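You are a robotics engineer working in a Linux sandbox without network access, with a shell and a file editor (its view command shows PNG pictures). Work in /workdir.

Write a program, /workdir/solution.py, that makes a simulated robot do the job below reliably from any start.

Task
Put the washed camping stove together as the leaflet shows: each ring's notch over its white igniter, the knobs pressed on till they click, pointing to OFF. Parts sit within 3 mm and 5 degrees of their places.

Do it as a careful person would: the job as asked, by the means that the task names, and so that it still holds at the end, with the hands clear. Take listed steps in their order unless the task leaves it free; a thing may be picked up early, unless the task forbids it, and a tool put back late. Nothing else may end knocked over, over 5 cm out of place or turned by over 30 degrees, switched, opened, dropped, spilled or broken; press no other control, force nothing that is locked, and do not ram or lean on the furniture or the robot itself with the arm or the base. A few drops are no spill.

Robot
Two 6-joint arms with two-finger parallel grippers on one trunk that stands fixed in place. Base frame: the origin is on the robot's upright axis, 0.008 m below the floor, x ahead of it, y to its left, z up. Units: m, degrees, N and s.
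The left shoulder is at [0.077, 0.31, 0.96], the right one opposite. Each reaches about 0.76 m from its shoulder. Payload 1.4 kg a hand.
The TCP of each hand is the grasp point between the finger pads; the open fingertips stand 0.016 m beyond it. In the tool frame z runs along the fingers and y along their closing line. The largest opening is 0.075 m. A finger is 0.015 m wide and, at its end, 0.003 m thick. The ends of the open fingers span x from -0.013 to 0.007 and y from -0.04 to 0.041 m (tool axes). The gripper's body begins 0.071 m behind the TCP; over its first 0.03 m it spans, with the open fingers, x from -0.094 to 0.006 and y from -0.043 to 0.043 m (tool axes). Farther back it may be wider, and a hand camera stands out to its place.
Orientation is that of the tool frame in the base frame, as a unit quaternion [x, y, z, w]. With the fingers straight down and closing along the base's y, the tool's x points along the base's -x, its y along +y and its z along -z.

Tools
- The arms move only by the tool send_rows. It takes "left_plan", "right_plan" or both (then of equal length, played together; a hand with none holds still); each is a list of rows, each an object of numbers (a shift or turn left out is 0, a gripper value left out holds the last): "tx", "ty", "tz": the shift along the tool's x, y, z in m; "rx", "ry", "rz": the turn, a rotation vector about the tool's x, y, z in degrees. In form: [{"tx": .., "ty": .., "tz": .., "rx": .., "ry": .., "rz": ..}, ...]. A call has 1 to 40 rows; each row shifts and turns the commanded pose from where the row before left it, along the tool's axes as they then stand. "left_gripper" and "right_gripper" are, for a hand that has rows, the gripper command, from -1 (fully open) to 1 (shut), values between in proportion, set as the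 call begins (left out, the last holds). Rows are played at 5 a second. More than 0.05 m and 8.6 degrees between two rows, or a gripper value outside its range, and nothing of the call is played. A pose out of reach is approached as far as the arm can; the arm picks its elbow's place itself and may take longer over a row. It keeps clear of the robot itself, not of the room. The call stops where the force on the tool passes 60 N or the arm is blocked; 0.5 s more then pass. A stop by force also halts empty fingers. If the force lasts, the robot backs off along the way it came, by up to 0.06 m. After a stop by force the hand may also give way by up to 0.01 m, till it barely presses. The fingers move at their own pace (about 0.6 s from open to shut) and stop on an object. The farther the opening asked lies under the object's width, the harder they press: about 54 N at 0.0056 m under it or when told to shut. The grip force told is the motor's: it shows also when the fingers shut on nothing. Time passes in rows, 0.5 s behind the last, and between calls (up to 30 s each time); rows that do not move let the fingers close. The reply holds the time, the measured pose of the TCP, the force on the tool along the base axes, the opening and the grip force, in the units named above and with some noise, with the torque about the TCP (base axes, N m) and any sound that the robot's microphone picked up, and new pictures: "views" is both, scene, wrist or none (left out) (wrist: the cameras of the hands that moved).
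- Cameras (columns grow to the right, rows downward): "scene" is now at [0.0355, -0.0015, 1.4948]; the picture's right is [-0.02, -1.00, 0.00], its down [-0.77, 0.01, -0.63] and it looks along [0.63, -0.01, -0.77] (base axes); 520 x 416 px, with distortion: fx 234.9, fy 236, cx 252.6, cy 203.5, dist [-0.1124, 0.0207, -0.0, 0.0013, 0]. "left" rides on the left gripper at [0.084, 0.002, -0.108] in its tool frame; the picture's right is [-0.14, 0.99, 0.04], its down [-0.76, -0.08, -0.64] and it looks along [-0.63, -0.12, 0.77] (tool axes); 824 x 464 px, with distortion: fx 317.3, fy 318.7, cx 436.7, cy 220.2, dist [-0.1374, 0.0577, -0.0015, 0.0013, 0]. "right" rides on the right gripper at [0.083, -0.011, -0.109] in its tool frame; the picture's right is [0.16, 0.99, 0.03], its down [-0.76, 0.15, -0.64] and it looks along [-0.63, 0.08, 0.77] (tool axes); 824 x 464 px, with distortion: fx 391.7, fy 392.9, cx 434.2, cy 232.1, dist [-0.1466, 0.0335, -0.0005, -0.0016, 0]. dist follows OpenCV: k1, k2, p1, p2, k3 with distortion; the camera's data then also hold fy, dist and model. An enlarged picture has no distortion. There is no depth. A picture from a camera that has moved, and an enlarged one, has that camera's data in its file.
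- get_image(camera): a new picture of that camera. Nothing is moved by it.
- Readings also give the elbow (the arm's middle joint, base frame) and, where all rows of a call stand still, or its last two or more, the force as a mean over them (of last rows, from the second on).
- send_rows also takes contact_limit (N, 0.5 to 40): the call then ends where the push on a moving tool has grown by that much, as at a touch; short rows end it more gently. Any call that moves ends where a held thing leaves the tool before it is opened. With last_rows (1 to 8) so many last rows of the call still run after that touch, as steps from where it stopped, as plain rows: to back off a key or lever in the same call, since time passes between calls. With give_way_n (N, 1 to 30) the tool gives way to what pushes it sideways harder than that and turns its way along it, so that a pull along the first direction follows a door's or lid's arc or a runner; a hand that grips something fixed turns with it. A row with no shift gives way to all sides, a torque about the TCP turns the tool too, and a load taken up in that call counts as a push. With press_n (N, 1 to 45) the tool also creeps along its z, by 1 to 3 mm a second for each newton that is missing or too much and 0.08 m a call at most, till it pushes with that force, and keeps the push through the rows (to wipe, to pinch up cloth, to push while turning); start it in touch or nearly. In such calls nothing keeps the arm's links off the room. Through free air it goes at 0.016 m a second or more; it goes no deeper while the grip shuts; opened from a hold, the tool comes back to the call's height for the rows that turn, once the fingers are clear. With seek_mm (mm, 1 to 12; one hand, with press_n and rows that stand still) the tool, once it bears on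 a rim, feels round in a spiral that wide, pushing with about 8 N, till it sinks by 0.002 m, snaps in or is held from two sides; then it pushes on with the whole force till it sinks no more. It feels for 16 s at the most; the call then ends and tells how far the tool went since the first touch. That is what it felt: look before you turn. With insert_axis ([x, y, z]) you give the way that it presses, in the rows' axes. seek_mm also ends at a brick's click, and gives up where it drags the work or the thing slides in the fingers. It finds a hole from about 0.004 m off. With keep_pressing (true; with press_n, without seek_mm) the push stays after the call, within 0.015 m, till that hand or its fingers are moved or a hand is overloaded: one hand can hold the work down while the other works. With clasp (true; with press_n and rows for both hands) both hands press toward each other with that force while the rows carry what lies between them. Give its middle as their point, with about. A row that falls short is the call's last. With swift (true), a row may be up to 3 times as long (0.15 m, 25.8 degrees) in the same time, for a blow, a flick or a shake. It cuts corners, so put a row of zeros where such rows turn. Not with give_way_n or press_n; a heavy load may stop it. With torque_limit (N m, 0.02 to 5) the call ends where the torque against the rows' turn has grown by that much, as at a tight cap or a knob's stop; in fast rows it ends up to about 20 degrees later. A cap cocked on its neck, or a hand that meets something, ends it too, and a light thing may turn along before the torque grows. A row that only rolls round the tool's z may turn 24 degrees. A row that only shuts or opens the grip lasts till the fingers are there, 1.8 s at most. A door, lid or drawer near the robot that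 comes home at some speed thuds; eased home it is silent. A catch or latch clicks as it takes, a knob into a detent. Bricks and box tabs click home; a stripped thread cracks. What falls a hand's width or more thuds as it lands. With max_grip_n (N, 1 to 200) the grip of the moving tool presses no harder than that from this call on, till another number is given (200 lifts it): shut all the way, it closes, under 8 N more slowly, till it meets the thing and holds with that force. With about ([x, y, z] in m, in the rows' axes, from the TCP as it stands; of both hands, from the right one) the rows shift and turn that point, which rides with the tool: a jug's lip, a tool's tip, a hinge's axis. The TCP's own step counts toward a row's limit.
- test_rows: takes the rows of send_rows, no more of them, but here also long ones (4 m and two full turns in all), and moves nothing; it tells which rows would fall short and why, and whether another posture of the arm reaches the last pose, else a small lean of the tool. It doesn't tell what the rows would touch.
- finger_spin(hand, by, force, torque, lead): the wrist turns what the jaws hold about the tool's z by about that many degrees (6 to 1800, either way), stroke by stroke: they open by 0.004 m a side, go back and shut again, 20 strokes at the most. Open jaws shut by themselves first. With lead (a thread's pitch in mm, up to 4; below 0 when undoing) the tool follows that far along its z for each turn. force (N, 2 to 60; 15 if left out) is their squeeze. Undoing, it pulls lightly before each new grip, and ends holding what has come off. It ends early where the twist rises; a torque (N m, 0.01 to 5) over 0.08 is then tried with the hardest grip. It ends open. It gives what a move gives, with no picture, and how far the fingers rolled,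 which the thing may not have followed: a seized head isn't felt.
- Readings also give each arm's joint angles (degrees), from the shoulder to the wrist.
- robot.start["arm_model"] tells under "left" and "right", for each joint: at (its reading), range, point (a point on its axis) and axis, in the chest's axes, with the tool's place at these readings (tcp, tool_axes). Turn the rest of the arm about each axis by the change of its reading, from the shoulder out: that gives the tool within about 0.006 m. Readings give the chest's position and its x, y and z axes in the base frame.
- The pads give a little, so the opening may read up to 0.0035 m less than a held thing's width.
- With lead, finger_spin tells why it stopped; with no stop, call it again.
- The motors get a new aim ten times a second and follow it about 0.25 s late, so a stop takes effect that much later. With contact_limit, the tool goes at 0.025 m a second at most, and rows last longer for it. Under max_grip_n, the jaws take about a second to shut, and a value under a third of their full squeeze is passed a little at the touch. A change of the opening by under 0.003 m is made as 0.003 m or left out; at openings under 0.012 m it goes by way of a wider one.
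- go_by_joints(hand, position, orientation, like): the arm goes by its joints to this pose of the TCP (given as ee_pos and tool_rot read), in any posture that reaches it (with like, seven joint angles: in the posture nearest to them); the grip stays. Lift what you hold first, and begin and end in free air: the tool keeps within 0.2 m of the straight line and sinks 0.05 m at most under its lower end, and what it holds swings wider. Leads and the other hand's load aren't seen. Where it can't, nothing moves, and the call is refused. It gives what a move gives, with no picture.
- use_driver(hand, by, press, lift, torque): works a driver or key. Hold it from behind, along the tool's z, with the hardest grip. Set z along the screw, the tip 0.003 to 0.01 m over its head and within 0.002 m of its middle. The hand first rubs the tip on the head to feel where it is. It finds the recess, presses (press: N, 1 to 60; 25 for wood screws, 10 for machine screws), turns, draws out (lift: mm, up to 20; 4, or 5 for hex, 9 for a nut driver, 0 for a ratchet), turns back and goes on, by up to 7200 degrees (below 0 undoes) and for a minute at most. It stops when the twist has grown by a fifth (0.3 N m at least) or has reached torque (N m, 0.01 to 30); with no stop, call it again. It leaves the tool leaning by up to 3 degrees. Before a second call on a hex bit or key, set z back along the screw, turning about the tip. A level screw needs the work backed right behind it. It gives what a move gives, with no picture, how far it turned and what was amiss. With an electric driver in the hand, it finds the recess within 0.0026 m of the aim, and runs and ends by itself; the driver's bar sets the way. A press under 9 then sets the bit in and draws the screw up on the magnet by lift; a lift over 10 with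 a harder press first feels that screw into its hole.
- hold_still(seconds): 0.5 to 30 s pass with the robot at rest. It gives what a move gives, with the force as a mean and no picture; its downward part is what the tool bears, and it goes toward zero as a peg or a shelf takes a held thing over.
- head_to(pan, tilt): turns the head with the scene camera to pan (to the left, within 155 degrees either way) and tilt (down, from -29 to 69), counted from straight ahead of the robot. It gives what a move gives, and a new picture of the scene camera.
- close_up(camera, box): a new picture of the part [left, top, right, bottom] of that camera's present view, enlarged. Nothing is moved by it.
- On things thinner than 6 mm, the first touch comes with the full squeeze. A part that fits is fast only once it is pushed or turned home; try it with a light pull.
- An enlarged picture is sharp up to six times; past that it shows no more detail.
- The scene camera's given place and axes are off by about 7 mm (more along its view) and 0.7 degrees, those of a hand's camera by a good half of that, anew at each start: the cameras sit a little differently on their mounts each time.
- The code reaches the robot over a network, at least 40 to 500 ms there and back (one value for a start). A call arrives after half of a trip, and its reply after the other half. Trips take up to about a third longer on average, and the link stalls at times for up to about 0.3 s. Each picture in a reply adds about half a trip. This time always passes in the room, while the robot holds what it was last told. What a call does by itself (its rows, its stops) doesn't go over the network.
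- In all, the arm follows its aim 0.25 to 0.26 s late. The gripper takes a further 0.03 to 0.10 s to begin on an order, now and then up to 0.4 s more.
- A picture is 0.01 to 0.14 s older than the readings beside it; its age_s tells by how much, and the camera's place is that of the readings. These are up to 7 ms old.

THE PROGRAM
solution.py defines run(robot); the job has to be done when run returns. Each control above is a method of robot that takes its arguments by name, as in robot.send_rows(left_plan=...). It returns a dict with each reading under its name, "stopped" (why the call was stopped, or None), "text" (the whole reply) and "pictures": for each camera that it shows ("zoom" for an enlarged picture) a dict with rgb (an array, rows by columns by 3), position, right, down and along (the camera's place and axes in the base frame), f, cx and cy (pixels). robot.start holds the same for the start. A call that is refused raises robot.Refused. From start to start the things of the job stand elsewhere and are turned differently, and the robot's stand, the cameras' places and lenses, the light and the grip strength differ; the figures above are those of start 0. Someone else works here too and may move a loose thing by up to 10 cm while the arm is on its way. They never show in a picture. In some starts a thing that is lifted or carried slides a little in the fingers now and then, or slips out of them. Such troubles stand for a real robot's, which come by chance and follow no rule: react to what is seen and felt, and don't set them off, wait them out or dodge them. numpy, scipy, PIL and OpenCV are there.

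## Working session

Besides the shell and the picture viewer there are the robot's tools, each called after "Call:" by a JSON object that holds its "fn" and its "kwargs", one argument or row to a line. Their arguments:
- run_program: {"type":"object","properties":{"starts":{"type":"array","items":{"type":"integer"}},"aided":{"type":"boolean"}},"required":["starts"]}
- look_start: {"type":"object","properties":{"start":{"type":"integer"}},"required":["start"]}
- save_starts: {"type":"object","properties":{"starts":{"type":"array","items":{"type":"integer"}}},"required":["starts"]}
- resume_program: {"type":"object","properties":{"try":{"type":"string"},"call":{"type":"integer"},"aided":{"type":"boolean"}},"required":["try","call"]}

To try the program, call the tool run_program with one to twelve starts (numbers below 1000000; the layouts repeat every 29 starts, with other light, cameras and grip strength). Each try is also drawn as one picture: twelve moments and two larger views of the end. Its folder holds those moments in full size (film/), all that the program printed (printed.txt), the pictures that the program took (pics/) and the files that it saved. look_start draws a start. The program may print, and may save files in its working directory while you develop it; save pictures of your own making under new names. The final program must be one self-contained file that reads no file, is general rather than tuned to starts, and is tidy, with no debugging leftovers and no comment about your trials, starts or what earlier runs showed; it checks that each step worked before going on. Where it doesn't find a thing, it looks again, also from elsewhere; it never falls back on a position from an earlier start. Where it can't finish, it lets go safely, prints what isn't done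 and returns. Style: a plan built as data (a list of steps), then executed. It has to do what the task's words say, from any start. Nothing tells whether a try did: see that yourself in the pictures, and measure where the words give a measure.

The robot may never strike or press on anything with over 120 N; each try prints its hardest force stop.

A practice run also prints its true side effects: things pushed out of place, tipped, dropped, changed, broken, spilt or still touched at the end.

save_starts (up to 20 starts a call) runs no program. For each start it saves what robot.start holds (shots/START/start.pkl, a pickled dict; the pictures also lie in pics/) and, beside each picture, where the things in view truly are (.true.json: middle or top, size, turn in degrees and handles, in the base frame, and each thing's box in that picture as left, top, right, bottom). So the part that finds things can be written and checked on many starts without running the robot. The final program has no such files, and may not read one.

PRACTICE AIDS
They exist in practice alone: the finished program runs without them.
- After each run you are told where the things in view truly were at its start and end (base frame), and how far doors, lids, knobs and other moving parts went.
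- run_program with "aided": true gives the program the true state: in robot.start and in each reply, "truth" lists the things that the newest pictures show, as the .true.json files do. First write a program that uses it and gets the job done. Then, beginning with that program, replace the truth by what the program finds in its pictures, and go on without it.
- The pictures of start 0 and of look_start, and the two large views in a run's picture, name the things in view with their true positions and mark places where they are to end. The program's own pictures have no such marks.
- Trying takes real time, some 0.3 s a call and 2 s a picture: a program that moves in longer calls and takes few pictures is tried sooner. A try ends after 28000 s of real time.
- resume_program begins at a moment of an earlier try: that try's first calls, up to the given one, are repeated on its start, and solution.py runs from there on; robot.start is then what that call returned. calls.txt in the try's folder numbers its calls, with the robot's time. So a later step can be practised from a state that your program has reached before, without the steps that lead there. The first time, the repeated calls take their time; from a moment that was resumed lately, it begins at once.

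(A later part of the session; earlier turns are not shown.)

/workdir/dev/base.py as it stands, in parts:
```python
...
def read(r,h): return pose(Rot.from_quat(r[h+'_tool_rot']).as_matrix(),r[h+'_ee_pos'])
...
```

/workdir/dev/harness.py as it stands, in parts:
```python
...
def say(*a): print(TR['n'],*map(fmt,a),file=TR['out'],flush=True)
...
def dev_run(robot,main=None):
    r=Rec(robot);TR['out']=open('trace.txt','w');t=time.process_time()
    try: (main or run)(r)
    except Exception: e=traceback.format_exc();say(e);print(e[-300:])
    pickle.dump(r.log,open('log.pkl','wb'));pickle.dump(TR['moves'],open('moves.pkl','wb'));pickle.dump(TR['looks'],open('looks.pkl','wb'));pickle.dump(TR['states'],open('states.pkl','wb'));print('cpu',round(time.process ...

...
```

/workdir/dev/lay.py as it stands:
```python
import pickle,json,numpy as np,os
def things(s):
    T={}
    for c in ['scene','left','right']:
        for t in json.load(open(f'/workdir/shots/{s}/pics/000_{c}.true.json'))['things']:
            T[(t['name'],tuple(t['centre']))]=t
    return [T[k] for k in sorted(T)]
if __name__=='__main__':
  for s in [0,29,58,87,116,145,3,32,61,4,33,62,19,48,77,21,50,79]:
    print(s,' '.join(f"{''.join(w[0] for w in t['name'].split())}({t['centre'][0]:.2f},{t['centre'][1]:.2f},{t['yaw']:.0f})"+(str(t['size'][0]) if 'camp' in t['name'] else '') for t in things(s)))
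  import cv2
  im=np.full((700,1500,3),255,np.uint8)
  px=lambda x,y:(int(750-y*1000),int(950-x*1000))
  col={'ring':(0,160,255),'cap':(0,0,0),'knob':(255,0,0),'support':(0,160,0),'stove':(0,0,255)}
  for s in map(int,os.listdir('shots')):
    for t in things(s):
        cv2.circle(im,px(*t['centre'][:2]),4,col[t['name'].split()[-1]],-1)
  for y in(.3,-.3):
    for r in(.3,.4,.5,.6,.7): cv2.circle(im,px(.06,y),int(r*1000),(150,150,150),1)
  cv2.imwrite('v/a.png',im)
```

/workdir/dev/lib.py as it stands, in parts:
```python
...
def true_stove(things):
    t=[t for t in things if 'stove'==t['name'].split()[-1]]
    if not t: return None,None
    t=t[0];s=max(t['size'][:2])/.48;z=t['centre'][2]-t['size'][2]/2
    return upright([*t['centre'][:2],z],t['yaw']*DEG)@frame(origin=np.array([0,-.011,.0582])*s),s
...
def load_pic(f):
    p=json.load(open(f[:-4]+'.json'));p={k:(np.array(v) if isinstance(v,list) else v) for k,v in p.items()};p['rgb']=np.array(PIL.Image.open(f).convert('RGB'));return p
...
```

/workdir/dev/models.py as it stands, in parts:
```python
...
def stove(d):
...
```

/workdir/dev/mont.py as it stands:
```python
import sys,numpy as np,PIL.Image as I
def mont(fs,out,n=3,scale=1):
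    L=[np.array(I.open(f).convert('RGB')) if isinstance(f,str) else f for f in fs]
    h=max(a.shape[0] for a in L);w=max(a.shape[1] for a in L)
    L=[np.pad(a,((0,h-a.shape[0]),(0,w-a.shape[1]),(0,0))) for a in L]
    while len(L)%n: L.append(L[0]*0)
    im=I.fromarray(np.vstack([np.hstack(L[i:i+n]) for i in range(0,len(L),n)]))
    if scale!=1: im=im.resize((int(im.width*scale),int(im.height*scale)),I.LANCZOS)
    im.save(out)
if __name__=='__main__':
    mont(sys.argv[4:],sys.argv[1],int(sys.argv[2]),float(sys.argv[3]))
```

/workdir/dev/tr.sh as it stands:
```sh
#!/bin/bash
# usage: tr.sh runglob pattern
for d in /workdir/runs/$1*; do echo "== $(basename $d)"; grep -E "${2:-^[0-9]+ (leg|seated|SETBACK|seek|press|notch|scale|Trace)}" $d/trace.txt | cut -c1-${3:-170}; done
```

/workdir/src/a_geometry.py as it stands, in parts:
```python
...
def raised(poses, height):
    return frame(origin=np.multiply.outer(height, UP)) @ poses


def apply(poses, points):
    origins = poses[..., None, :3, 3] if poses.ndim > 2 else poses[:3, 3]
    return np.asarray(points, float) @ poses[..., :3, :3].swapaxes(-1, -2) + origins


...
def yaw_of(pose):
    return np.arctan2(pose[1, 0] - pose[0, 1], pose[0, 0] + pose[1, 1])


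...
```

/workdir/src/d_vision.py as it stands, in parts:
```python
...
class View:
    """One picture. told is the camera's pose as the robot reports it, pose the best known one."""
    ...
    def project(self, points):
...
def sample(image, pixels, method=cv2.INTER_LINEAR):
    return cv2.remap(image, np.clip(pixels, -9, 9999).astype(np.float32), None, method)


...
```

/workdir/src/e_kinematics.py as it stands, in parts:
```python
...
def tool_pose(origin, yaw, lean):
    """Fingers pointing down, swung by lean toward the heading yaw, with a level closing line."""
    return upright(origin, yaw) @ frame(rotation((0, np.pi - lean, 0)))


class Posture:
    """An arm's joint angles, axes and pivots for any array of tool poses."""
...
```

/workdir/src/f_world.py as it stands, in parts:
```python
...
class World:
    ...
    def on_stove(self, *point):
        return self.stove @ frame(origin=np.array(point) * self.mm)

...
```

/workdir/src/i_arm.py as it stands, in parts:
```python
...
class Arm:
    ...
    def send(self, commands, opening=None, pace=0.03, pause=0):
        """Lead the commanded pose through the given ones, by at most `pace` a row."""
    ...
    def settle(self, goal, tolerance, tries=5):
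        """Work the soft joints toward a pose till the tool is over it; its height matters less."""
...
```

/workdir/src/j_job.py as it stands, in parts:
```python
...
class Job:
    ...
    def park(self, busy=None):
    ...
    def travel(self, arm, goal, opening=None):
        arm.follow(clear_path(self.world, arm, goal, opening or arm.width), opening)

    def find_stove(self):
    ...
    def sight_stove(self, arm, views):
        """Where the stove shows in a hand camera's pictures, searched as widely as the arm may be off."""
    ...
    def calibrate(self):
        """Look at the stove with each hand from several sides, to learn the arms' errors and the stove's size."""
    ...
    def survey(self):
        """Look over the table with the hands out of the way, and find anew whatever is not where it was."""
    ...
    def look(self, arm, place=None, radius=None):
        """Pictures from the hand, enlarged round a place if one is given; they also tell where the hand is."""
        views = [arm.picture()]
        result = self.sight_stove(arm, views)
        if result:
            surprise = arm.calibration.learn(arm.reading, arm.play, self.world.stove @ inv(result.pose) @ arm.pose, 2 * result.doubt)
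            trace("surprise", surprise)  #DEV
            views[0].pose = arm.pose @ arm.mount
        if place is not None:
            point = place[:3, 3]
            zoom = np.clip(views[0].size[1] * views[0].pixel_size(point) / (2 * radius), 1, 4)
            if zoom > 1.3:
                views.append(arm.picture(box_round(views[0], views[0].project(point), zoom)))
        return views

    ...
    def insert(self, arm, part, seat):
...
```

```bash
cd /workdir/dev && python - <<'E'
from lib import *
s=pickle.load(open('/workdir/shots/0/start.pkl','rb'))
print(s['arm_model']['left'])
E
```

```text
{'at': [-29.39, 5.4, 0.0, 97.25, 76.98, 90.56, -29.26], 'range': [[-148.0, 173.0], [-88.0, 118.0], [0.0, 0.0], [2.0, 175.0], [-88.0, 88.0], [2.0, 178.0], [-118.0, 118.0]], 'point': [[0.06, 0.3, -0.0409], [0.0774, 0.3098, 0.0], [0.0774, 0.3098, 0.0], [0.0991, 0.322, 0.2628], [0.3188, 0.4458, 0.2677], [0.3536, 0.4654, 0.194], [0.3192, 0.4464, 0.1584]], 'axis': [[0.0, 0.0, -1.0], [-0.4908, 0.8713, 0.0], [0.0, 0.0, 0.0], [-0.4908, 0.8713, 0.0], [-0.4908, 0.8713, 0.0], [0.8713, 0.4908, 0.0065], [-0.0009, -0.0117, 0.9999]], 'slides': [False, False, False, False, False, False, False], 'tcp': [0.2754, 0.4479, 0.0274], 'tool_axes': [[-1.0, -0.0024, -0.0009], [-0.0024, 0.9999, 0.0117], [0.0009, 0.0117, -0.9999]]}
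```

```bash
cd /workdir && ls runs/017_start3 | grep -v jpg; cd dev; python - <<'E'
from lib import *
for d in sorted(glob.glob('/workdir/runs/01[2-7]*')):
    if not os.path.exists(d+'/log.pkl'): continue
    L=pickle.load(open(d+'/log.pkl','rb'));S=[]
    for i,(n,k,o) in enumerate(L):
        for t in o.get('truth') or []:
            if t['name'].endswith('stove'):
                v=(tuple(t['centre']),t['yaw'])
                if not S or S[-1][1]!=v: S.append((i,v))
    print(os.path.basename(d),S[:6])
print(t)
for t in L[0][2]['truth']: print(t)
E
```

```text
calls.txt
film
film.png
log.pkl
looks.pkl
moves.pkl
pics
printed.txt
sight.pkl
solution.py
states.pkl
trace.txt
013_start25 [(0, ((0.529, 0.23, 0.776), -86.0))]
014_start25 [(0, ((0.529, 0.23, 0.776), -86.0))]
015_start25 [(1, ((0.529, 0.23, 0.776), -86.0))]
016_start25 [(5, ((0.529, 0.23, 0.776), -86.0))]
017_start0 [(0, ((0.653, 0.065, 0.784), -98.0))]
017_start21 [(10, ((0.687, 0.01, 0.772), -95.0))]
017_start24 [(0, ((0.591, 0.055, 0.775), -99.0))]
017_start3 [(10, ((0.669, 0.206, 0.771), -77.0)), (341, ((0.67, 0.207, 0.771), -77.0)), (342, ((0.672, 0.208, 0.771), -76.0)), (343, ((0.676, 0.211, 0.771), -76.0)), (353, ((0.677, 0.212, 0.771), -75.0)), (357, ((0.677, 0.212, 0.771), -76.0))]
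{'name': 'camping stove', 'centre': [0.675, 0.211, 0.771], 'size': [0.507, 0.276, 0.079], 'yaw': -76.0, 'tilt': 0, 'foot_top_z': [0.731, 0.81]}
{'name': 'medium burner ring', 'centre': [0.496, 0.155, 0.744], 'size': [0.048, 0.048, 0.026], 'yaw': -15.0, 'tilt': 0, 'foot_top_z': [0.731, 0.757]}
{'name': 'medium burner cap', 'centre': [0.449, 0.216, 0.737], 'size': [0.053, 0.053, 0.012], 'yaw': 50.0, 'tilt': 0, 'foot_top_z': [0.731, 0.743]}
{'name': 'pan support', 'centre': [0.458, 0.541, 0.755], 'size': [0.136, 0.136, 0.047], 'yaw': -141.0, 'tilt': 0, 'foot_top_z': [0.731, 0.778]}
{'name': 'small burner ring', 'centre': [0.67, -0.283, 0.744], 'size': [0.04, 0.04, 0.026], 'yaw': 129.0, 'tilt': 0, 'foot_top_z': [0.731, 0.757]}
{'name': 'small burner cap', 'centre': [0.514, 0.049, 0.737], 'size': [0.044, 0.044, 0.012], 'yaw': -139.0, 'tilt': 0, 'foot_top_z': [0.731, 0.743]}
{'name': 'pan support', 'centre': [0.658, 0.594, 0.755], 'size': [0.136, 0.136, 0.047], 'yaw': -80.0, 'tilt': 0, 'foot_top_z': [0.731, 0.778]}
{'name': 'large burner ring', 'centre': [0.535, -0.145, 0.744], 'size': [0.057, 0.057, 0.026], 'yaw': -57.0, 'tilt': 0, 'foot_top_z': [0.731, 0.757]}
{'name': 'large burner cap', 'centre': [0.494, -0.033, 0.737], 'size': [0.061, 0.061, 0.012], 'yaw': -71.0, 'tilt': 0, 'foot_top_z': [0.731, 0.743]}
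{'name': 'pan support', 'centre': [0.738, -0.108, 0.755], 'size': [0.136, 0.136, 0.047], 'yaw': 65.0, 'tilt': 0, 'foot_top_z': [0.731, 0.778]}
{'name': 'stove knob', 'centre': [0.442, 0.322, 0.744], 'size': [0.038, 0.038, 0.026], 'yaw': -29.0, 'tilt': 0, 'foot_top_z': [0.731, 0.757]}
{'name': 'stove knob', 'centre': [0.628, -0.219, 0.744], 'size': [0.038, 0.038, 0.026], 'yaw': 53.0, 'tilt': 0, 'foot_top_z': [0.731, 0.757]}
{'name': 'stove knob', 'centre': [0.46, 0.062, 0.744], 'size': [0.038, 0.038, 0.026], 'yaw': 136.0, 'tilt': 0, 'foot_top_z': [0.731, 0.757]}
```

```bash
cd /workdir && cat > solution.py <<'E'
import sys; sys.path.insert(0,'/workdir/dev')
import lib
from lib import *
def main(robot):
    job=Job(robot);job.find_stove();job.calibrate();job.survey();w=job.world
    for arm in job.arms:
        # a free place on the stove top for the camera: front strip between knobs
        for lean in (55,62,70,80):
            cam=w.on_stove(-77*arm.side+10,-80,0)[:3,3]
            head=np.arctan2(*(cam-SHOULDER*[1,arm.side,1])[1::-1])
            head=yaw_of(w.stove)+np.pi/2
            P=tool_pose((0,0,0),head,lean*DEG);c=apply(P,np.array([88,0,-113])*MM)
            P[:3,3]=cam-c+UP*.02
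            say('lean',lean,arm,Posture(arm.side,P).angles/DEG,'tcp h',P[2,3]-w.stove[2,3])
            job.travel(arm,raised(P,.03),.02)
            job.look(arm)
            arm.settle(raised(P,.02),2*MM)
            for i in range(14):
                arm.send([raised(arm.command,-.004)],pace=.008)
                Q=arm.pose
                say('h',(Q[2,3]-w.stove[2,3])*1e3,'lean',np.arccos(-Q[2,2])/DEG,'camgap',(apply(Q,np.array([88,0,-113])*MM)[2]-.02-w.stove[2,3])*1e3,'tip',(apply(Q,np.array([6.8,0,15.7])*MM)[2]-w.stove[2,3])*1e3,arm.force,'mount',arm.mount[:3,3]*1e3)
                if arm.force[2]>10: break
            arm.send([raised(arm.reading,.04)])
        job.park()
def run(robot): lib.dev_run(robot,main)
E
python - <<'E'
import re
p='/workdir/src/j_job.py';s=open(p).read()
s=s.replace('''        result = self.sight_stove(arm, views)
        if result:
            surprise''','''        result = views[0].eye[2] > self.world.stove[2, 3] + 40 * MM and self.sight_stove(arm, views)
        if result:
            surprise''')
open(p,'w').write(s)
E
```

```text
(no output)
```

Call:
{"fn": "run_program", "kwargs": {
  "starts": [6],
  "aided": true
}}

```text
start 6: the program ran to its end; ended at 317 s after 207 calls; force stops 0; side effects: none; picture: runs/018_start6/film.png
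truly, at the start (base frame, m): medium burner ring middle [0.499, -0.262, 0.744], turned -81.0 degrees; medium burner cap middle [0.425, -0.378, 0.736], turned -94.0 degrees; pan support middle [0.524, 0.484, 0.754], turned -157.0 degrees; small burner ring middle [0.41, -0.138, 0.744], turned 130.0 degrees; small burner cap middle [0.39, 0.023, 0.736], turned 72.0 degrees; pan support middle [0.783, 0.384, 0.754], turned -102.0 degrees; large burner ring middle [0.395, -0.295, 0.744], turned 0.0 degrees; large burner cap middle [0.431, 0.27, 0.736], turned -15.0 degrees; pan support middle [0.744, -0.294, 0.754], turned 8.0 degrees; stove knob middle [0.438, 0.334, 0.744], turned -29.0 degrees; stove knob middle [0.453, 0.197, 0.744], turned -163.0 degrees; stove knob middle [0.335, -0.398, 0.744], turned 133.0 degrees; camping stove middle [0.62, 0.063, 0.77], turned -100.0 degrees
truly, at the end (base frame, m): medium burner ring middle [0.499, -0.262, 0.744], turned -81.0 degrees; medium burner cap middle [0.425, -0.378, 0.736], turned -94.0 degrees; pan support middle [0.524, 0.484, 0.754], turned -157.0 degrees; small burner ring middle [0.41, -0.138, 0.744], turned 130.0 degrees; small burner cap middle [0.39, 0.023, 0.736], turned 72.0 degrees; pan support middle [0.783, 0.384, 0.754], turned -102.0 degrees; large burner ring middle [0.395, -0.295, 0.744], turned 0.0 degrees; large burner cap middle [0.431, 0.27, 0.736], turned -15.0 degrees; pan support middle [0.744, -0.294, 0.754], turned 8.0 degrees; stove knob middle [0.438, 0.334, 0.744], turned -29.0 degrees; stove knob middle [0.453, 0.197, 0.744], turned -163.0 degrees; stove knob middle [0.335, -0.398, 0.744], turned 133.0 degrees
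cpu 13
```

```bash
cd /workdir && grep -E "^[0-9]+ (lean|h |Trace|scale)" runs/018_start6/trace.txt | cut -c1-95 | awk '/lean [0-9]+ [LR]/{print; n=0; next} {n++; if(n>3)print}'; grep mount runs/018_start6/trace.txt | sed -n '1p;$p' | sed 's/.*mount//'
```

```text
49 lean 55 L (-16893.4 59117.9 69278.1 -183.2 325.5 -228.8) tcp h 0.02727
57 h 29.42 lean 54.82 camgap 2.588 tip 14.82 [-1.2  0.   0.1] mount [  78.86    6.06 -102.26]
58 h 29.16 lean 55.08 camgap 1.697 tip 14.6 [ 0.5 -0.4  0.5] mount [  78.86    6.06 -102.26]
59 h 25.25 lean 55.25 camgap -2.637 tip 10.71 [ 2.8 -0.6 -0.4] mount [  78.86    6.06 -102.26]
60 h 20.18 lean 55.25 camgap -7.715 tip 5.648 [0.5 0.8 0.6] mount [  78.86    6.06 -102.26]
61 h 15.58 lean 55.09 camgap -11.93 tip 1.016 [0.3 0.  1.2] mount [  78.86    6.06 -102.26]
62 h 15.39 lean 55.51 camgap -13.16 tip 0.893 [-0.3  0.3  1.5] mount [  78.86    6.06 -102.26]
63 h 15.44 lean 55.68 camgap -13.53 tip 0.9672 [0.3 0.7 2.6] mount [  78.86    6.06 -102.26]
64 h 14.64 lean 55.68 camgap -14.32 tip 0.1746 [-1.9  0.8  2.8] mount [  78.86    6.06 -102.26]
65 h 14.14 lean 55.77 camgap -15.06 tip -0.3144 [-4.1  1.4  7.4] mount [  78.86    6.06 -102.26
66 h 13.55 lean 55.67 camgap -15.39 tip -0.9216 [-6.   2.9  7.8] mount [  78.86    6.06 -102.26
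67 h 13.15 lean 55.67 camgap -15.79 tip -1.322 [-4.9  2.2  8.5] mount [  78.86    6.06 -102.26]
68 lean 62 L (-17122.0 54845.0 79009.3 -897.7 362.5 -193.6) tcp h 0.04465
76 h 56.14 lean 62.67 camgap 9.86 tip 42.89 [0.7 0.1 0. ] mount [  78.86    6.06 -102.26]
77 h 48.04 lean 62.15 camgap 3.025 tip 34.69 [-2.1  0.9  0.4] mount [  78.86    6.06 -102.26]
78 h 45.42 lean 62.35 camgap -0.07592 tip 32.11 [ 0.1 -0.1  0.1] mount [  78.86    6.06 -102.26
79 h 43.52 lean 62.52 camgap -2.4 tip 30.24 [ 0.7 -0.4  0.9] mount [  78.86    6.06 -102.26]
80 h 39.34 lean 62.68 camgap -6.978 tip 26.09 [-0.4 -0.3  0.1] mount [  78.86    6.06 -102.26]
81 h 36.89 lean 62.68 camgap -9.438 tip 23.64 [1.  0.1 1.4] mount [  78.86    6.06 -102.26]
82 h 33.91 lean 62.67 camgap -12.39 tip 20.66 [-0.6 -0.2  1.2] mount [  78.86    6.06 -102.26]
83 h 33.41 lean 62.67 camgap -12.89 tip 20.17 [-1.4 -0.1  4.1] mount [  78.86    6.06 -102.26]
84 h 33.32 lean 62.67 camgap -12.98 tip 20.07 [-2.9  1.   6.1] mount [  78.86    6.06 -102.26]
85 h 32.83 lean 62.67 camgap -13.48 tip 19.58 [-4.7  0.6  6.7] mount [  78.86    6.06 -102.26]
86 h 32.53 lean 62.67 camgap -13.77 tip 19.29 [-4.9  1.8  7.2] mount [  78.86    6.06 -102.26]
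87 lean 70 L (-17406.0 51313.6 88440.8 -1695.8 401.2 -146.8) tcp h 0.06404
94 h 78.15 lean 71.01 camgap 11.71 tip 66.62 [0.4 0.3 0.4] mount [  78.86    6.06 -102.26]
95 h 73.82 lean 70.94 camgap 7.539 tip 62.27 [0.3 0.2 1. ] mount [  78.86    6.06 -102.26]
96 h 68.22 lean 70.69 camgap 2.541 tip 56.62 [ 0.3 -0.4  0.1] mount [  78.86    6.06 -102.26]
97 h 66.1 lean 71.11 camgap -0.5828 tip 54.58 [-0.4  0.3 -0.4] mount [  78.86    6.06 -102.26]
98 h 61.94 lean 71.11 camgap -4.743 tip 50.42 [-0.6  0.5  1.9] mount [  78.86    6.06 -102.26]
99 h 58.01 lean 70.96 camgap -8.306 tip 46.46 [-0.7  0.1  1.2] mount [  78.86    6.06 -102.26]
100 h 56.41 lean 71.12 camgap -10.29 tip 44.9 [-0.6 -0.1  2.6] mount [  78.86    6.06 -102.26]
101 h 56.49 lean 71.28 camgap -10.59 tip 45.01 [-1.8  0.6  2.8] mount [  78.86    6.06 -102.26]
102 h 56.28 lean 71.38 camgap -11.04 tip 44.82 [-3.2  0.7  5.6] mount [  78.86    6.06 -102.26]
103 h 55.97 lean 71.45 camgap -11.51 tip 44.53 [-4.6  0.7  7. ] mount [  78.86    6.06 -102.26]
104 h 55.84 lean 71.7 camgap -12.24 tip 44.45 [-5.1  1.4 10.6] mount [  78.86    6.06 -102.26]
105 lean 80 L (-17791.2 48775.4 98212.0 -2686.9 442.2 -78.5) tcp h 0.08704
113 h 100.4 lean 81.01 camgap 11.11 tip 91.21 [0.6 0.2 0.6] mount [  78.86    6.06 -102.26]
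114 h 95.84 lean 81.02 camgap 6.563 tip 86.67 [-0.1  0.   1.5] mount [  78.86    6.06 -102.26]
115 h 90.8 lean 80.94 camgap 1.702 tip 81.62 [0.1 0.7 0.2] mount [  78.86    6.06 -102.26]
116 h 87.14 lean 80.87 camgap -1.807 tip 77.94 [ 0.4 -0.1  0.9] mount [  78.86    6.06 -102.26]
117 h 81.9 lean 80.78 camgap -6.86 tip 72.68 [-0.9  0.3  0.5] mount [  78.86    6.06 -102.26]
118 h 81.88 lean 81.11 camgap -7.609 tip 72.73 [-2.1  1.   2. ] mount [  78.86    6.06 -102.26]
119 h 83.93 lean 81.69 camgap -6.822 tip 74.93 [-1.7  1.8  0. ] mount [  78.86    6.06 -102.26]
120 h 83.42 lean 82.01 camgap -8.026 tip 74.51 [-4.1  0.6  5.6] mount [  78.86    6.06 -102.26]
121 h 84.18 lean 82.52 camgap -8.356 tip 75.39 [-7.3  2.1  7.9] mount [  78.86    6.06 -102.26]
122 h 85.12 lean 83.17 camgap -8.822 tip 76.5 [-6.9  2.3  9.5] mount [  78.86    6.06 -102.26]
123 h 86.17 lean 83.66 camgap -8.815 tip 77.68 [-7.9  2.9 10.9] mount [  78.86    6.06 -102.26]
126 lean 55 R (30515.2 67835.4 50102.7 841.6 -1840.2 1493.9) tcp h 0.02727
135 h 29.97 lean 54.95 camgap 2.819 tip 15.38 [-1.1  0.1  0.9] mount [  82.92   -7.88 -111.96]
136 h 26.25 lean 55.11 camgap -1.289 tip 11.69 [ 0.1 -1.1  0.1] mount [  82.92   -7.88 -111.96]
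137 h 23.5 lean 55.18 camgap -4.228 tip 8.957 [-4.2 -2.2  2.2] mount [  82.92   -7.88 -111.96]
138 h 20.87 lean 55.34 camgap -7.244 tip 6.351 [ 1.  -0.5  0.5] mount [  82.92   -7.88 -111.96]
139 h 15.47 lean 55.2 camgap -12.3 tip 0.9249 [-2.8 -1.3  0.6] mount [  82.92   -7.88 -111.96]
140 h 14.15 lean 55.48 camgap -14.33 tip -0.353 [-1.5 -0.9  1.8] mount [  82.92   -7.88 -111.96
141 h 13.93 lean 55.64 camgap -14.93 tip -0.545 [-2.6 -0.7  2.3] mount [  82.92   -7.88 -111.96
142 h 13.6 lean 55.63 camgap -15.23 tip -0.8774 [-1.  -0.3  3.8] mount [  82.92   -7.88 -111.96
143 h 13.23 lean 55.64 camgap -15.63 tip -1.241 [-0.9 -1.4  5.2] mount [  82.92   -7.88 -111.96
144 h 12.66 lean 55.56 camgap -15.99 tip -1.824 [-4.6 -2.2  7.6] mount [  82.92   -7.88 -111.96
145 h 12.67 lean 55.56 camgap -16 tip -1.819 [-4.1 -0.9  6.5] mount [  82.92   -7.88 -111.96]
146 lean 62 R (31673.1 62463.3 61856.7 63.3 -2057.5 1297.5) tcp h 0.04465
153 h 58.36 lean 62.73 camgap 11.92 tip 45.12 [-2.1 -1.  -1. ] mount [  82.92   -7.88 -111.96]
154 h 55.57 lean 62.72 camgap 9.15 tip 42.33 [ 0.6  0.8 -0.4] mount [  82.92   -7.88 -111.96]
155 h 52.3 lean 62.96 camgap 5.298 tip 39.11 [ 0.1 -0.4  1.1] mount [  82.92   -7.88 -111.96]
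156 h 48.63 lean 62.86 camgap 1.873 tip 35.41 [ 0.5 -0.8  0.9] mount [  82.92   -7.88 -111.96]
157 h 45.93 lean 62.86 camgap -0.8192 tip 32.72 [-0.6  1.   1.2] mount [  82.92   -7.88 -111.96
158 h 40.71 lean 62.72 camgap -5.696 tip 27.47 [-0.3 -0.3 -0.7] mount [  82.92   -7.88 -111.96]
159 h 36.22 lean 62.71 camgap -10.18 tip 22.98 [ 0.2  0.1 -0.1] mount [  82.92   -7.88 -111.96]
160 h 33.96 lean 63.02 camgap -13.19 tip 20.78 [ 0.6 -0.4  0.3] mount [  82.92   -7.88 -111.96]
161 h 33.66 lean 63.02 camgap -13.49 tip 20.48 [-0.5 -1.4  1.6] mount [  82.92   -7.88 -111.96]
162 h 33.46 lean 63.02 camgap -13.69 tip 20.28 [-1.5 -0.3  4.6] mount [  82.92   -7.88 -111.96]
163 h 33.59 lean 63.1 camgap -13.76 tip 20.42 [-2.3 -0.2  5.3] mount [  82.92   -7.88 -111.96]
164 lean 70 R (33082.9 58360.0 72327.9 -814.5 -2285.4 1014.7) tcp h 0.06404
173 h 68.79 lean 70.12 camgap 4.446 tip 57.05 [ 0.4  1.  -0.7] mount [  82.92   -7.88 -111.96]
174 h 65.21 lean 70.13 camgap 0.8497 tip 53.48 [-1.5 -0.1 -0.1] mount [  82.92   -7.88 -111.96]
175 h 61.35 lean 70.05 camgap -2.809 tip 49.6 [-0.3  0.1  0.5] mount [  82.92   -7.88 -111.96]
176 h 59.37 lean 70.27 camgap -5.312 tip 47.67 [1.3 0.4 0.5] mount [  82.92   -7.88 -111.96]
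177 h 54.99 lean 70.27 camgap -9.702 tip 43.29 [ 0.3 -0.1  0.1] mount [  82.92   -7.88 -111.96]
178 h 53.74 lean 70.42 camgap -11.29 tip 42.07 [-0.9 -0.3  2.1] mount [  82.92   -7.88 -111.96]
179 h 54.55 lean 70.71 camgap -11.18 tip 42.94 [ 0.  -0.2  1.9] mount [  82.92   -7.88 -111.96]
180 h 54.11 lean 70.7 camgap -11.59 tip 42.51 [-3.1 -1.7  4.2] mount [  82.92   -7.88 -111.96]
181 h 54.2 lean 70.8 camgap -11.74 tip 42.62 [-1.7 -0.9  5.6] mount [  82.92   -7.88 -111.96]
182 h 54.2 lean 71.04 camgap -12.31 tip 42.67 [-4.4 -1.4  7.5] mount [  82.92   -7.88 -111.96]
183 h 54.27 lean 71.21 camgap -12.65 tip 42.77 [-5.4 -2.1  7. ] mount [  82.92   -7.88 -111.96]
184 lean 80 R (34941.8 55744.2 82407.0 -1958.0 -2522.9 562.4) tcp h 0.08704
194 h 88.95 lean 79.62 camgap 2.748 tip 79.43 [-0.7 -0.6  0.6] mount [  82.92   -7.88 -111.96]
195 h 86.62 lean 79.68 camgap 0.2805 tip 77.11 [-0.6 -0.1  0.5] mount [  82.92   -7.88 -111.96]
196 h 83.71 lean 79.84 camgap -2.976 tip 74.25 [ 0.8 -0.8 -0.7] mount [  82.92   -7.88 -111.96]
197 h 79.22 lean 79.84 camgap -7.468 tip 69.76 [-0.4 -0.2  1. ] mount [  82.92   -7.88 -111.96]
198 h 78.74 lean 80.13 camgap -8.592 tip 69.35 [0.2 0.6 2. ] mount [  82.92   -7.88 -111.96]
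199 h 78.95 lean 80.52 camgap -9.222 tip 69.66 [-2.2 -1.1  2.7] mount [  82.92   -7.88 -111.96]
200 h 79.2 lean 80.66 camgap -9.294 tip 69.95 [-2.8 -0.1  5.6] mount [  82.92   -7.88 -111.96]
201 h 79.46 lean 80.91 camgap -9.587 tip 70.26 [-2.4 -2.   6.3] mount [  82.92   -7.88 -111.96]
202 h 80.65 lean 81.36 camgap -9.37 tip 71.57 [-2.3 -1.2  5.2] mount [  82.92   -7.88 -111.96]
203 h 80.89 lean 81.67 camgap -9.802 tip 71.89 [-4.7 -2.8  8.1] mount [  82.92   -7.88 -111.96]
204 h 81.34 lean 81.83 camgap -9.693 tip 72.38 [-4.9 -1.8  8.9] mount [  82.92   -7.88 -111.96]
 [  78.86    6.06 -102.26]
 [  82.92   -7.88 -111.96]
```

```bash
cd /workdir && dev/tr.sh 017_start0 "" 130; grep -E "^(33[6-9]|34[0-5]) " runs/017_start3/trace.txt | cut -c1-150
```

```text
== 017_start0
38 scale 0.9658 0.9646
50 leg large ring 2 right lean 10 w 52.2 open 64 head -105 from [ 0.48 -0.43] to [ 0.43 -0.27] last False
70 leg large ring 2 right lean 40 w 52.2 open 64 head 120 from [ 0.43 -0.27] to [ 0.65 -0.09] last True
102 seated large ring (0.3 0.5 -0.1 -0.0 0.2 0.1) True
102 leg medium ring 0 left lean 45 w 44.4 open 56 head 90 from [0.49 0.27] to [0.7 0.2] last True
106 SETBACK the medium ring is not where it was
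114 leg medium ring 0 left lean 45 w 44.4 open 56 head 90 from [0.5  0.36] to [0.7 0.2] last True
120 SETBACK the medium ring is not where it was
127 leg medium ring 0 left lean 45 w 44.4 open 56 head 90 from [0.5  0.36] to [0.7 0.2] last True
133 SETBACK the medium ring is not where it was
140 leg small cap 1 right lean 10 w 40.6 open 53 head -0 from [ 0.4  -0.36] to [ 0.46 -0.2 ] last False
160 leg small cap 1 right lean 40 w 40.6 open 53 head -0 from [ 0.46 -0.19] to [ 0.46 -0.2 ] last False
183 leg small cap 1 left lean 50 w 40.6 open 53 head -0 from [ 0.46 -0.2 ] to [0.67 0.06] last True
199 SETBACK the fingers have not closed squarely on the small cap
208 leg medium cap 0 left lean 45 w 48.3 open 60 head -0 from [0.45 0.02] to [0.7 0.2] last True
210 SETBACK the medium cap is not where it was
217 leg medium cap 0 left lean 45 w 48.3 open 60 head -0 from [0.45 0.02] to [0.7 0.2] last True
225 SETBACK the medium cap is not where it was
233 leg support 0 left lean 34 w 7.2 open 19 head -0 from [0.61 0.55] to [0.7 0.2] last True
262 seated support (0.1 0.9 -0.2 -0.1 0.1 0.1) True
262 leg support 2 right lean 40 w 7.2 open 19 head -0 from [ 0.69 -0.34] to [ 0.65 -0.09] last True
295 seek (-0.9 2.5 2.0 2.0 -2.4 -0.2)
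299 seated support (-0.1 0.5 0.8 0.5 -0.1 -0.2) True
299 leg support 1 left lean 50 w 7.2 open 19 head -0 from [0.76 0.44] to [0.67 0.06] last True
309 SETBACK the fingers don't get down to the support
316 notch -121 [sh 0.80 q 0.57 n 47] [sh 0.62 q 0.47 n 36]
316 leg support 1 left lean 50 w 7.2 open 19 head -0 from [0.75 0.43] to [0.67 0.06] last True
324 SETBACK the fingers don't get down to the support
331 notch -120 [sh 0.78 q 0.56 n 46] [sh 0.63 q 0.47 n 36]
331 leg support 1 left lean 50 w 7.2 open 19 head -0 from [0.76 0.44] to [0.67 0.06] last True
338 SETBACK the fingers don't get down to the support
345 notch -121 [sh 0.82 q 0.58 n 48] [sh 0.62 q 0.47 n 36]
345 leg knob 2 right lean 20 w 11.6 open 24 head 90 from [ 0.39 -0.2 ] to [ 0.54 -0.08] last True
369 press 8 [-3.2 -1.8  7.2]  (-0.8 0.9 -1.5 0.4 -0.3 -0.1)
370 press 16 [ 2.  -0.1 14.5] snap (-3.1 2.2 -5.0 0.4 0.2 -0.1)
375 seated knob (0.9 -0.1 -0.5 -0.1 -0.2 -0.3) True
375 leg knob 1 right lean 50 w 11.6 open 24 head 90 from [ 0.42 -0.1 ] to [0.56 0.07] last True
398 press 8 [1.5 1.9 7.2]  (-1.6 2.3 -2.1 0.4 -0.3 -0.5)
399 press 16 [ 0.7  1.6 14.3] snap (-4.4 3.6 -7.3 0.2 0.3 0.0)
404 seated knob (1.1 -0.1 -0.0 -0.1 -0.7 -1.0) True
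404 leg knob 0 left lean 15 w 11.6 open 24 head -90 from [0.49 0.17] to [0.49 0.27] last False
430 leg knob 0 left lean 20 w 11.6 open 24 head 90 from [0.49 0.27] to [0.58 0.22] last True
465 press 8 [-3.4  1.   5. ] snap (-0.6 0.1 -1.6 -0.3 -0.4 -0.3)
470 seated knob (1.6 -0.2 -1.1 -0.1 -0.3 -0.2) True
475 notch -120 [sh 0.80 q 0.57 n 47] [sh 0.62 q 0.47 n 36]
336   . R 1 lag (-1.4 -1.4 -3.8 -0.4 0.3 -0.5) F [ 1.  1. -0.] w 0.0118   
336 down (0.3 0.4 -0.1 0.8 -0.8 0.2)
337   . R 4 lag (-39.7 -22.9 -62.6 -6.7 11.1 0.6) F [6. 3. 5.] w 0.0118   
337 press 8 [5.5 3.1 5.3]  (-0.5 0.0 -4.3 0.7 -0.7 0.3)
338   . R 5 lag (-85.6 -54.0 -114.6 -13.3 21.9 0.7) F [ 2.  1. 14.] w 0.0118   
338 press 16 [ 2.   1.1 13.9]  (-3.2 -0.7 -10.4 0.4 -0.3 0.8)
339   . R 4 lag (-144.5 -87.8 -168.3 -20.8 35.7 1.6) F [-5. -4.  2.] w 0.0118  stopped in row 4 (right hand): the arm was blocked; the commanded pose 
339 SETBACK the right arm stopped in row 4 (right hand): the arm was blocked; the commanded pose is now the measured one
340   . R 2 lag (0.0 -1.5 -10.8 0.2 -0.5 -0.2) F [-4. -2.  5.] w 0.0118   
340 down (-0.1 1.4 99.0 -0.2 0.5 0.2)
341   . R 2 lag (-1.6 -1.6 -22.0 0.2 -0.1 -0.2) F [-3. -1.  7.] w 0.0118   
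341 down (0.6 1.8 98.0 -0.2 0.1 0.3)
342   . R 2 lag (-6.1 -3.7 -33.6 -0.1 1.5 -0.0) F [-3. -2. 10.] w 0.0118   
342 down (4.4 2.5 96.6 0.1 -1.3 0.3)
343   . R 2 lag (-14.2 -6.5 -45.4 -1.3 4.0 0.2) F [-6. -2. 11.] w 0.0118   
343 down (8.1 3.5 94.6 1.2 -3.6 0.2)
344   . R 2 lag (-20.9 -10.0 -56.7 -2.5 5.7 0.1) F [-5. -2. 15.] w 0.0118   
344 down (7.6 3.1 92.5 2.3 -5.2 0.1)
345   . R 2 lag (-28.3 -13.8 -67.6 -2.9 7.4 0.7) F [-5. -2. 16.] w 0.0118   
345 down (8.6 2.6 90.5 2.6 -6.9 -0.5)
```

```bash
cd /workdir && grep -E "^(28[0-9]|29[0-9]|30[0-9]) " runs/017_start0/trace.txt | cut -c1-150
```

```text
280   . R 1 lag (15.2 4.3 30.7 1.8 -5.0 -0.6) F [ 1.  0. -3.] w 0.0075   
281   . R 1 lag (16.1 4.0 31.7 2.0 -5.2 -0.6) F [ 5.  3. -3.] w 0.0075   
282 stove R [sh 0.95 q 0.87 n 118] (-0.1 -0.1 -0.2 0.1 0.1 -0.0)
282 surprise 4.263
282 hold support [sh 0.87 q 0.81 n 127] moved (-0.1 0.0 0.0 0.0 0.0 0.0) truth-est [ 0.5 -0.4 -1.7] yaw -0.1 tilt 1/0.4
283   . R 1 lag (17.0 5.1 32.5 2.2 -5.6 -0.6) F [-0. -1. -4.] w 0.0075   
284   . R 1 lag (15.5 4.0 32.0 2.0 -5.2 -0.6) F [ 2.  1. -3.] w 0.0075   
285   . R 1 lag (14.6 3.5 32.3 1.7 -4.9 -0.6) F [ 2.  1. -4.] w 0.0075   
286   . R 1 lag (16.2 3.9 31.7 1.9 -5.3 -0.7) F [-0. -1. -3.] w 0.0075   
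287   . R 1 lag (17.2 4.0 30.3 1.9 -5.5 -0.8) F [-1. -1. -4.] w 0.0075   
288   . R 1 lag (16.8 4.1 26.7 1.7 -5.2 -0.7) F [-6. -2. -4.] w 0.0075   
288 down (0.5 -0.1 8.7 0.1 -0.1 0.0)
289   . R 1 lag (14.9 2.8 22.9 1.5 -4.7 -0.7) F [ 0. -0. -3.] w 0.0075   
289 down (2.3 0.6 8.4 0.3 -0.6 -0.1)
290   . R 1 lag (12.8 2.1 23.2 1.4 -4.4 -0.6) F [ 1.  2. -1.] w 0.0075   
290 down (2.4 0.4 4.1 0.4 -0.8 -0.2)
291   . R 1 lag (10.9 1.1 19.6 1.0 -3.9 -0.6) F [ 2.  1. -1.] w 0.0075   
291 down (2.3 0.3 3.6 0.8 -1.4 -0.3)
292   . R 1 lag (8.8 1.6 15.8 0.6 -3.3 -0.5) F [ 5.  2. -1.] w 0.0075   
292 down (2.1 0.3 3.7 1.1 -2.0 -0.3)
293   . R 1 lag (7.7 -0.5 13.5 0.3 -2.8 -0.5) F [ 2.  0. -0.] w 0.0075   
293 down (1.6 1.1 2.2 1.4 -2.5 -0.4)
294   . R 1 lag (6.6 -1.4 11.1 0.1 -2.3 -0.5) F [4. 3. 1.] w 0.0075   
294 down (1.3 1.1 2.3 1.6 -3.0 -0.4)
295   . R 29 lag (-4.3 -2.5 -9.4 -1.1 1.5 0.1) F [ 0. -2.  1.] w 0.0075   
295 seek (-0.9 2.5 2.0 2.0 -2.4 -0.2)
296   . R 1 lag (-0.2 -0.3 -0.9 0.1 0.2 -0.1) F [1. 0. 2.] w 0.0075   
297   . R 1 lag (-0.4 -0.4 -0.8 -0.1 0.3 -0.0) F [ 1.  0. -1.] w 0.0196 {'right_gripper': 0.4868349187196406}  
298   . R 5 lag (1.2 0.6 7.1 0.4 -0.5 -0.1) F [ 0.  0. -1.] w 0.0196   
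299 stove R [sh 0.98 q 0.88 n 100] (0.9 -1.6 0.8 0.0 -0.2 -0.1)
299 surprise 18.73
299 spot support [sh 0.59 q 0.48 n 97] moved (-0.1 0.5 0.8 0.5 -0.1 -0.2) truth-est [0.4 0.  0.4] yaw 0.2 tilt 2/0.5
299 seated support (-0.1 0.5 0.8 0.5 -0.1 -0.2) True
299 leg support 1 left lean 50 w 7.2 open 19 head -0 from [0.76 0.44] to [0.67 0.06] last True
300   . R 45 lag (-11.1 -7.5 7.4 1.7 0.5 -2.4) F [ 2. -1.  2.] w 0.0196   
301   . R 45 lag (0.4 -1.5 1.2 0.2 -0.0 -0.1) F [ 0.  1. -1.] w 0.0196   
302   . L 35 lag (1.0 0.5 0.5 0.3 -0.3 0.4) F [-2. -1. -0.] w 0.0194 {'left_gripper': 0.4868349187196406}  
303 stove L [sh 0.50 q 0.36 n 3] (0.8 0.2 -3.2 4.3 -0.3 -0.2)
303 spot support [sh 0.51 q 0.47 n 86] moved (-9.5 -2.6 -1.0 -0.1 0.2 0.7) truth-est [8.6 2.3 0.6] yaw -1.0 tilt 0/0.1
304   . L 3 lag (-2.3 -0.3 3.4 0.1 -0.1 0.5) F [4. 1. 1.] w 0.0194   
305   . L 1 lag (0.4 0.1 6.9 0.1 -0.4 0.3) F [-4. -0.  1.] w 0.0194   
306   . L 1 lag (0.1 -0.2 3.3 -0.0 -0.2 0.0) F [-3.  0.  1.] w 0.0194   
307   . L 1 lag (-0.6 -0.1 0.4 -0.2 0.1 0.1) F [-2. -0.  0.] w 0.0194   
308   . L 2 lag (-2.8 0.5 -5.3 -0.2 0.7 -0.0) F [-2.  0.  1.] w 0.0194   
308 down (2.1 -0.3 12.8 0.2 -0.9 0.0)
309   . L 2 lag (-9.8 -1.1 -16.8 -0.5 2.9 -0.1) F [ 1. -0.  1.] w 0.0194   
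309 down (7.1 0.5 12.2 0.5 -3.1 -0.0)
309 SETBACK the fingers don't get down to the support
```

```bash
cd /workdir && ls runs/017_start0/o30* runs/017_start0/o31* runs/017_start0/o32*; python dev/mont.py v/a.png 1 1 runs/017_start0/o303_spot.jpg runs/017_start0/o282_hold.jpg; grep -E "^(31[6-9]|32[0-4]) " runs/017_start0/trace.txt | grep -v " :" | cut -c1-150
```

```text
runs/017_start0/o303_spot.jpg
runs/017_start0/o303_stove.jpg
runs/017_start0/o318_spot.jpg
runs/017_start0/o318_stove.jpg
316 still support [sh 0.87 q 0.78 n 149] (1.3 0.1 0.1 0.4 -0.1 -0.2)
316 still support [sh 0.96 q 0.88 n 130] (0.3 0.2 -0.0 0.1 -0.1 0.1)
316 still support [sh 0.98 q 0.93 n 165] (11.1 4.0 0.0 0.0 -0.1 -0.8)
316 still medium cap [sh 1.00 q 0.98 n 35] (-0.2 -0.8 -0.0 -0.0 0.1 -0.0)
316 still large cap [sh 1.00 q 0.98 n 40] (0.4 0.3 -0.0 -0.0 0.0 0.0)
316 still knob [sh 1.00 q 0.96 n 36] (0.6 0.1 -0.0 -0.0 0.0 -0.6)
316 still knob [sh 1.00 q 0.96 n 36] (0.4 0.1 -0.0 0.0 0.0 1.2)
316 still knob [sh 1.00 q 0.96 n 34] (0.5 0.4 -0.0 -0.0 0.0 0.1)
316 notch -121 [sh 0.80 q 0.57 n 47] [sh 0.62 q 0.47 n 36]
316 still large ring [sh 0.80 q 0.57 n 47] (-0.7 0.0 -0.0 0.0 -0.0 -0.0)
316 still small ring [sh 0.87 q 0.61 n 34] (0.5 0.3 -0.0 0.0 0.0 -1.0)
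316 still medium ring [sh 0.83 q 0.58 n 38] (-0.6 1.3 -0.0 -0.0 0.0 -1.3)
316 still small cap [sh 1.00 q 0.98 n 29] (0.2 0.5 -0.0 0.0 0.0 0.0)
316 missing []
316 leg support 1 left lean 50 w 7.2 open 19 head -0 from [0.75 0.43] to [0.67 0.06] last True
317   . L 35 lag (2.2 0.6 -0.1 0.3 -0.8 0.3) F [-3. -0. -0.] w 0.0194 {'left_gripper': 0.4868349187196406}  
318 stove L [sh 0.38 q 0.36 n 3] (-1.6 0.3 -5.3 3.3 0.2 -0.6)
318 spot support [sh 0.95 q 0.91 n 167] moved (6.8 2.7 -2.1 -0.2 0.2 -0.5) truth-est [ 1.9 -0.6  2.7] yaw -0.5 tilt 0/0.4
319   . L 3 lag (1.2 1.1 -0.1 0.1 -0.6 0.2) F [-2. -1.  0.] w 0.0194   
320   . L 1 lag (-1.6 0.9 0.4 0.0 -0.0 0.1) F [5. 0. 0.] w 0.0194   
321   . L 1 lag (-2.6 1.9 0.9 -0.1 0.5 0.3) F [ 3. -0.  0.] w 0.0194   
322   . L 2 lag (-5.2 1.9 -10.3 -0.2 1.2 0.2) F [-0. -0.  1.] w 0.0194   
322 down (2.6 -0.0 14.1 0.2 -1.2 -0.1)
323   . L 2 lag (-13.0 0.7 -21.5 -0.5 3.2 0.2) F [ 1. -1.  2.] w 0.0194   
323 down (7.6 1.3 13.2 0.5 -3.2 -0.0)
324   . L 2 lag (-21.7 -1.4 -33.0 -1.0 5.9 0.1) F [ 4. -0.  3.] w 0.0194   
324 down (8.4 2.0 12.9 1.0 -5.9 0.1)
324 SETBACK the fingers don't get down to the supportls: cannot access 'runs/017_start0/o32*': No such file or directory
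```

View /workdir/v/a.png

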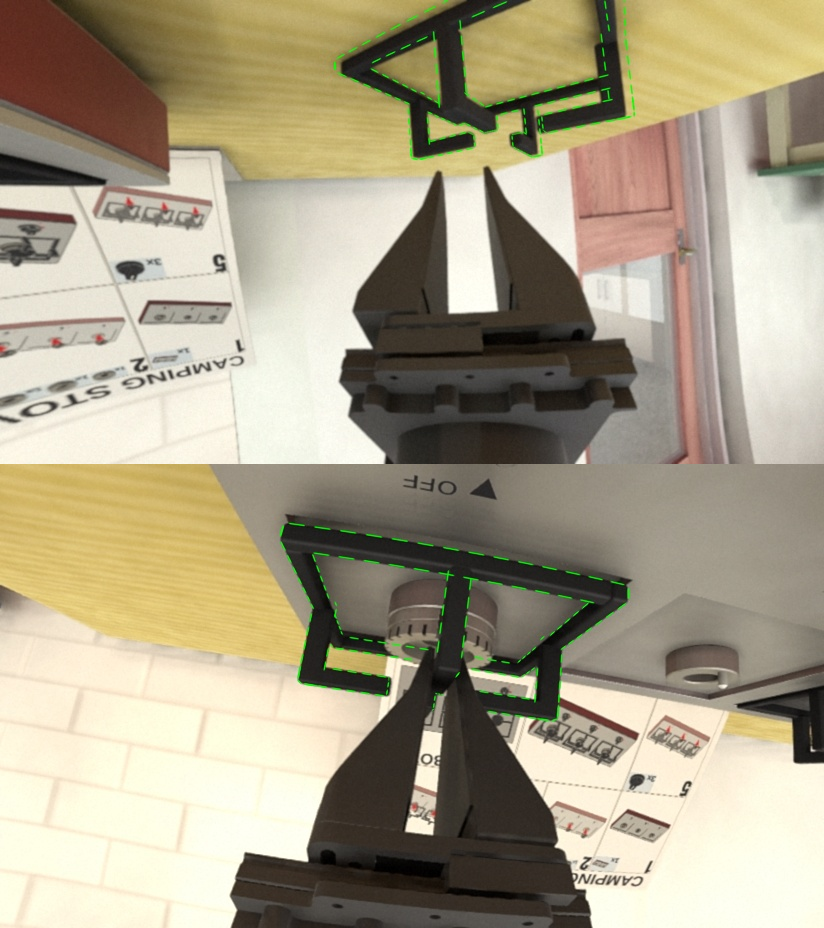

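```bash
cd /workdir/dev && python - <<'E'
from lib import *
import lay
ims=[]
for s in sorted(map(int,os.listdir('/workdir/shots'))):
    W,sc=true_stove(lay.things(s))
    if W is None: continue
    v=View(load_pic(f'/workdir/shots/{s}/pics/000_scene.png'))
    X,Z=np.meshgrid(np.linspace(-.22,.22,150),np.linspace(.22,-.06,100))
    P=apply(W,np.stack([X,0*X+.21,Z],-1).reshape(-1,3)).reshape(100,150,3)
    im=sample(v.rgb,v.project(P),cv2.INTER_CUBIC).copy();cv2.putText(im,str(s),(2,12),0,.4,(0,0,255));ims.append(im)
mont(ims,'/workdir/v/a.png',6,1.3);print(len(ims))
E
```

```text
28
```

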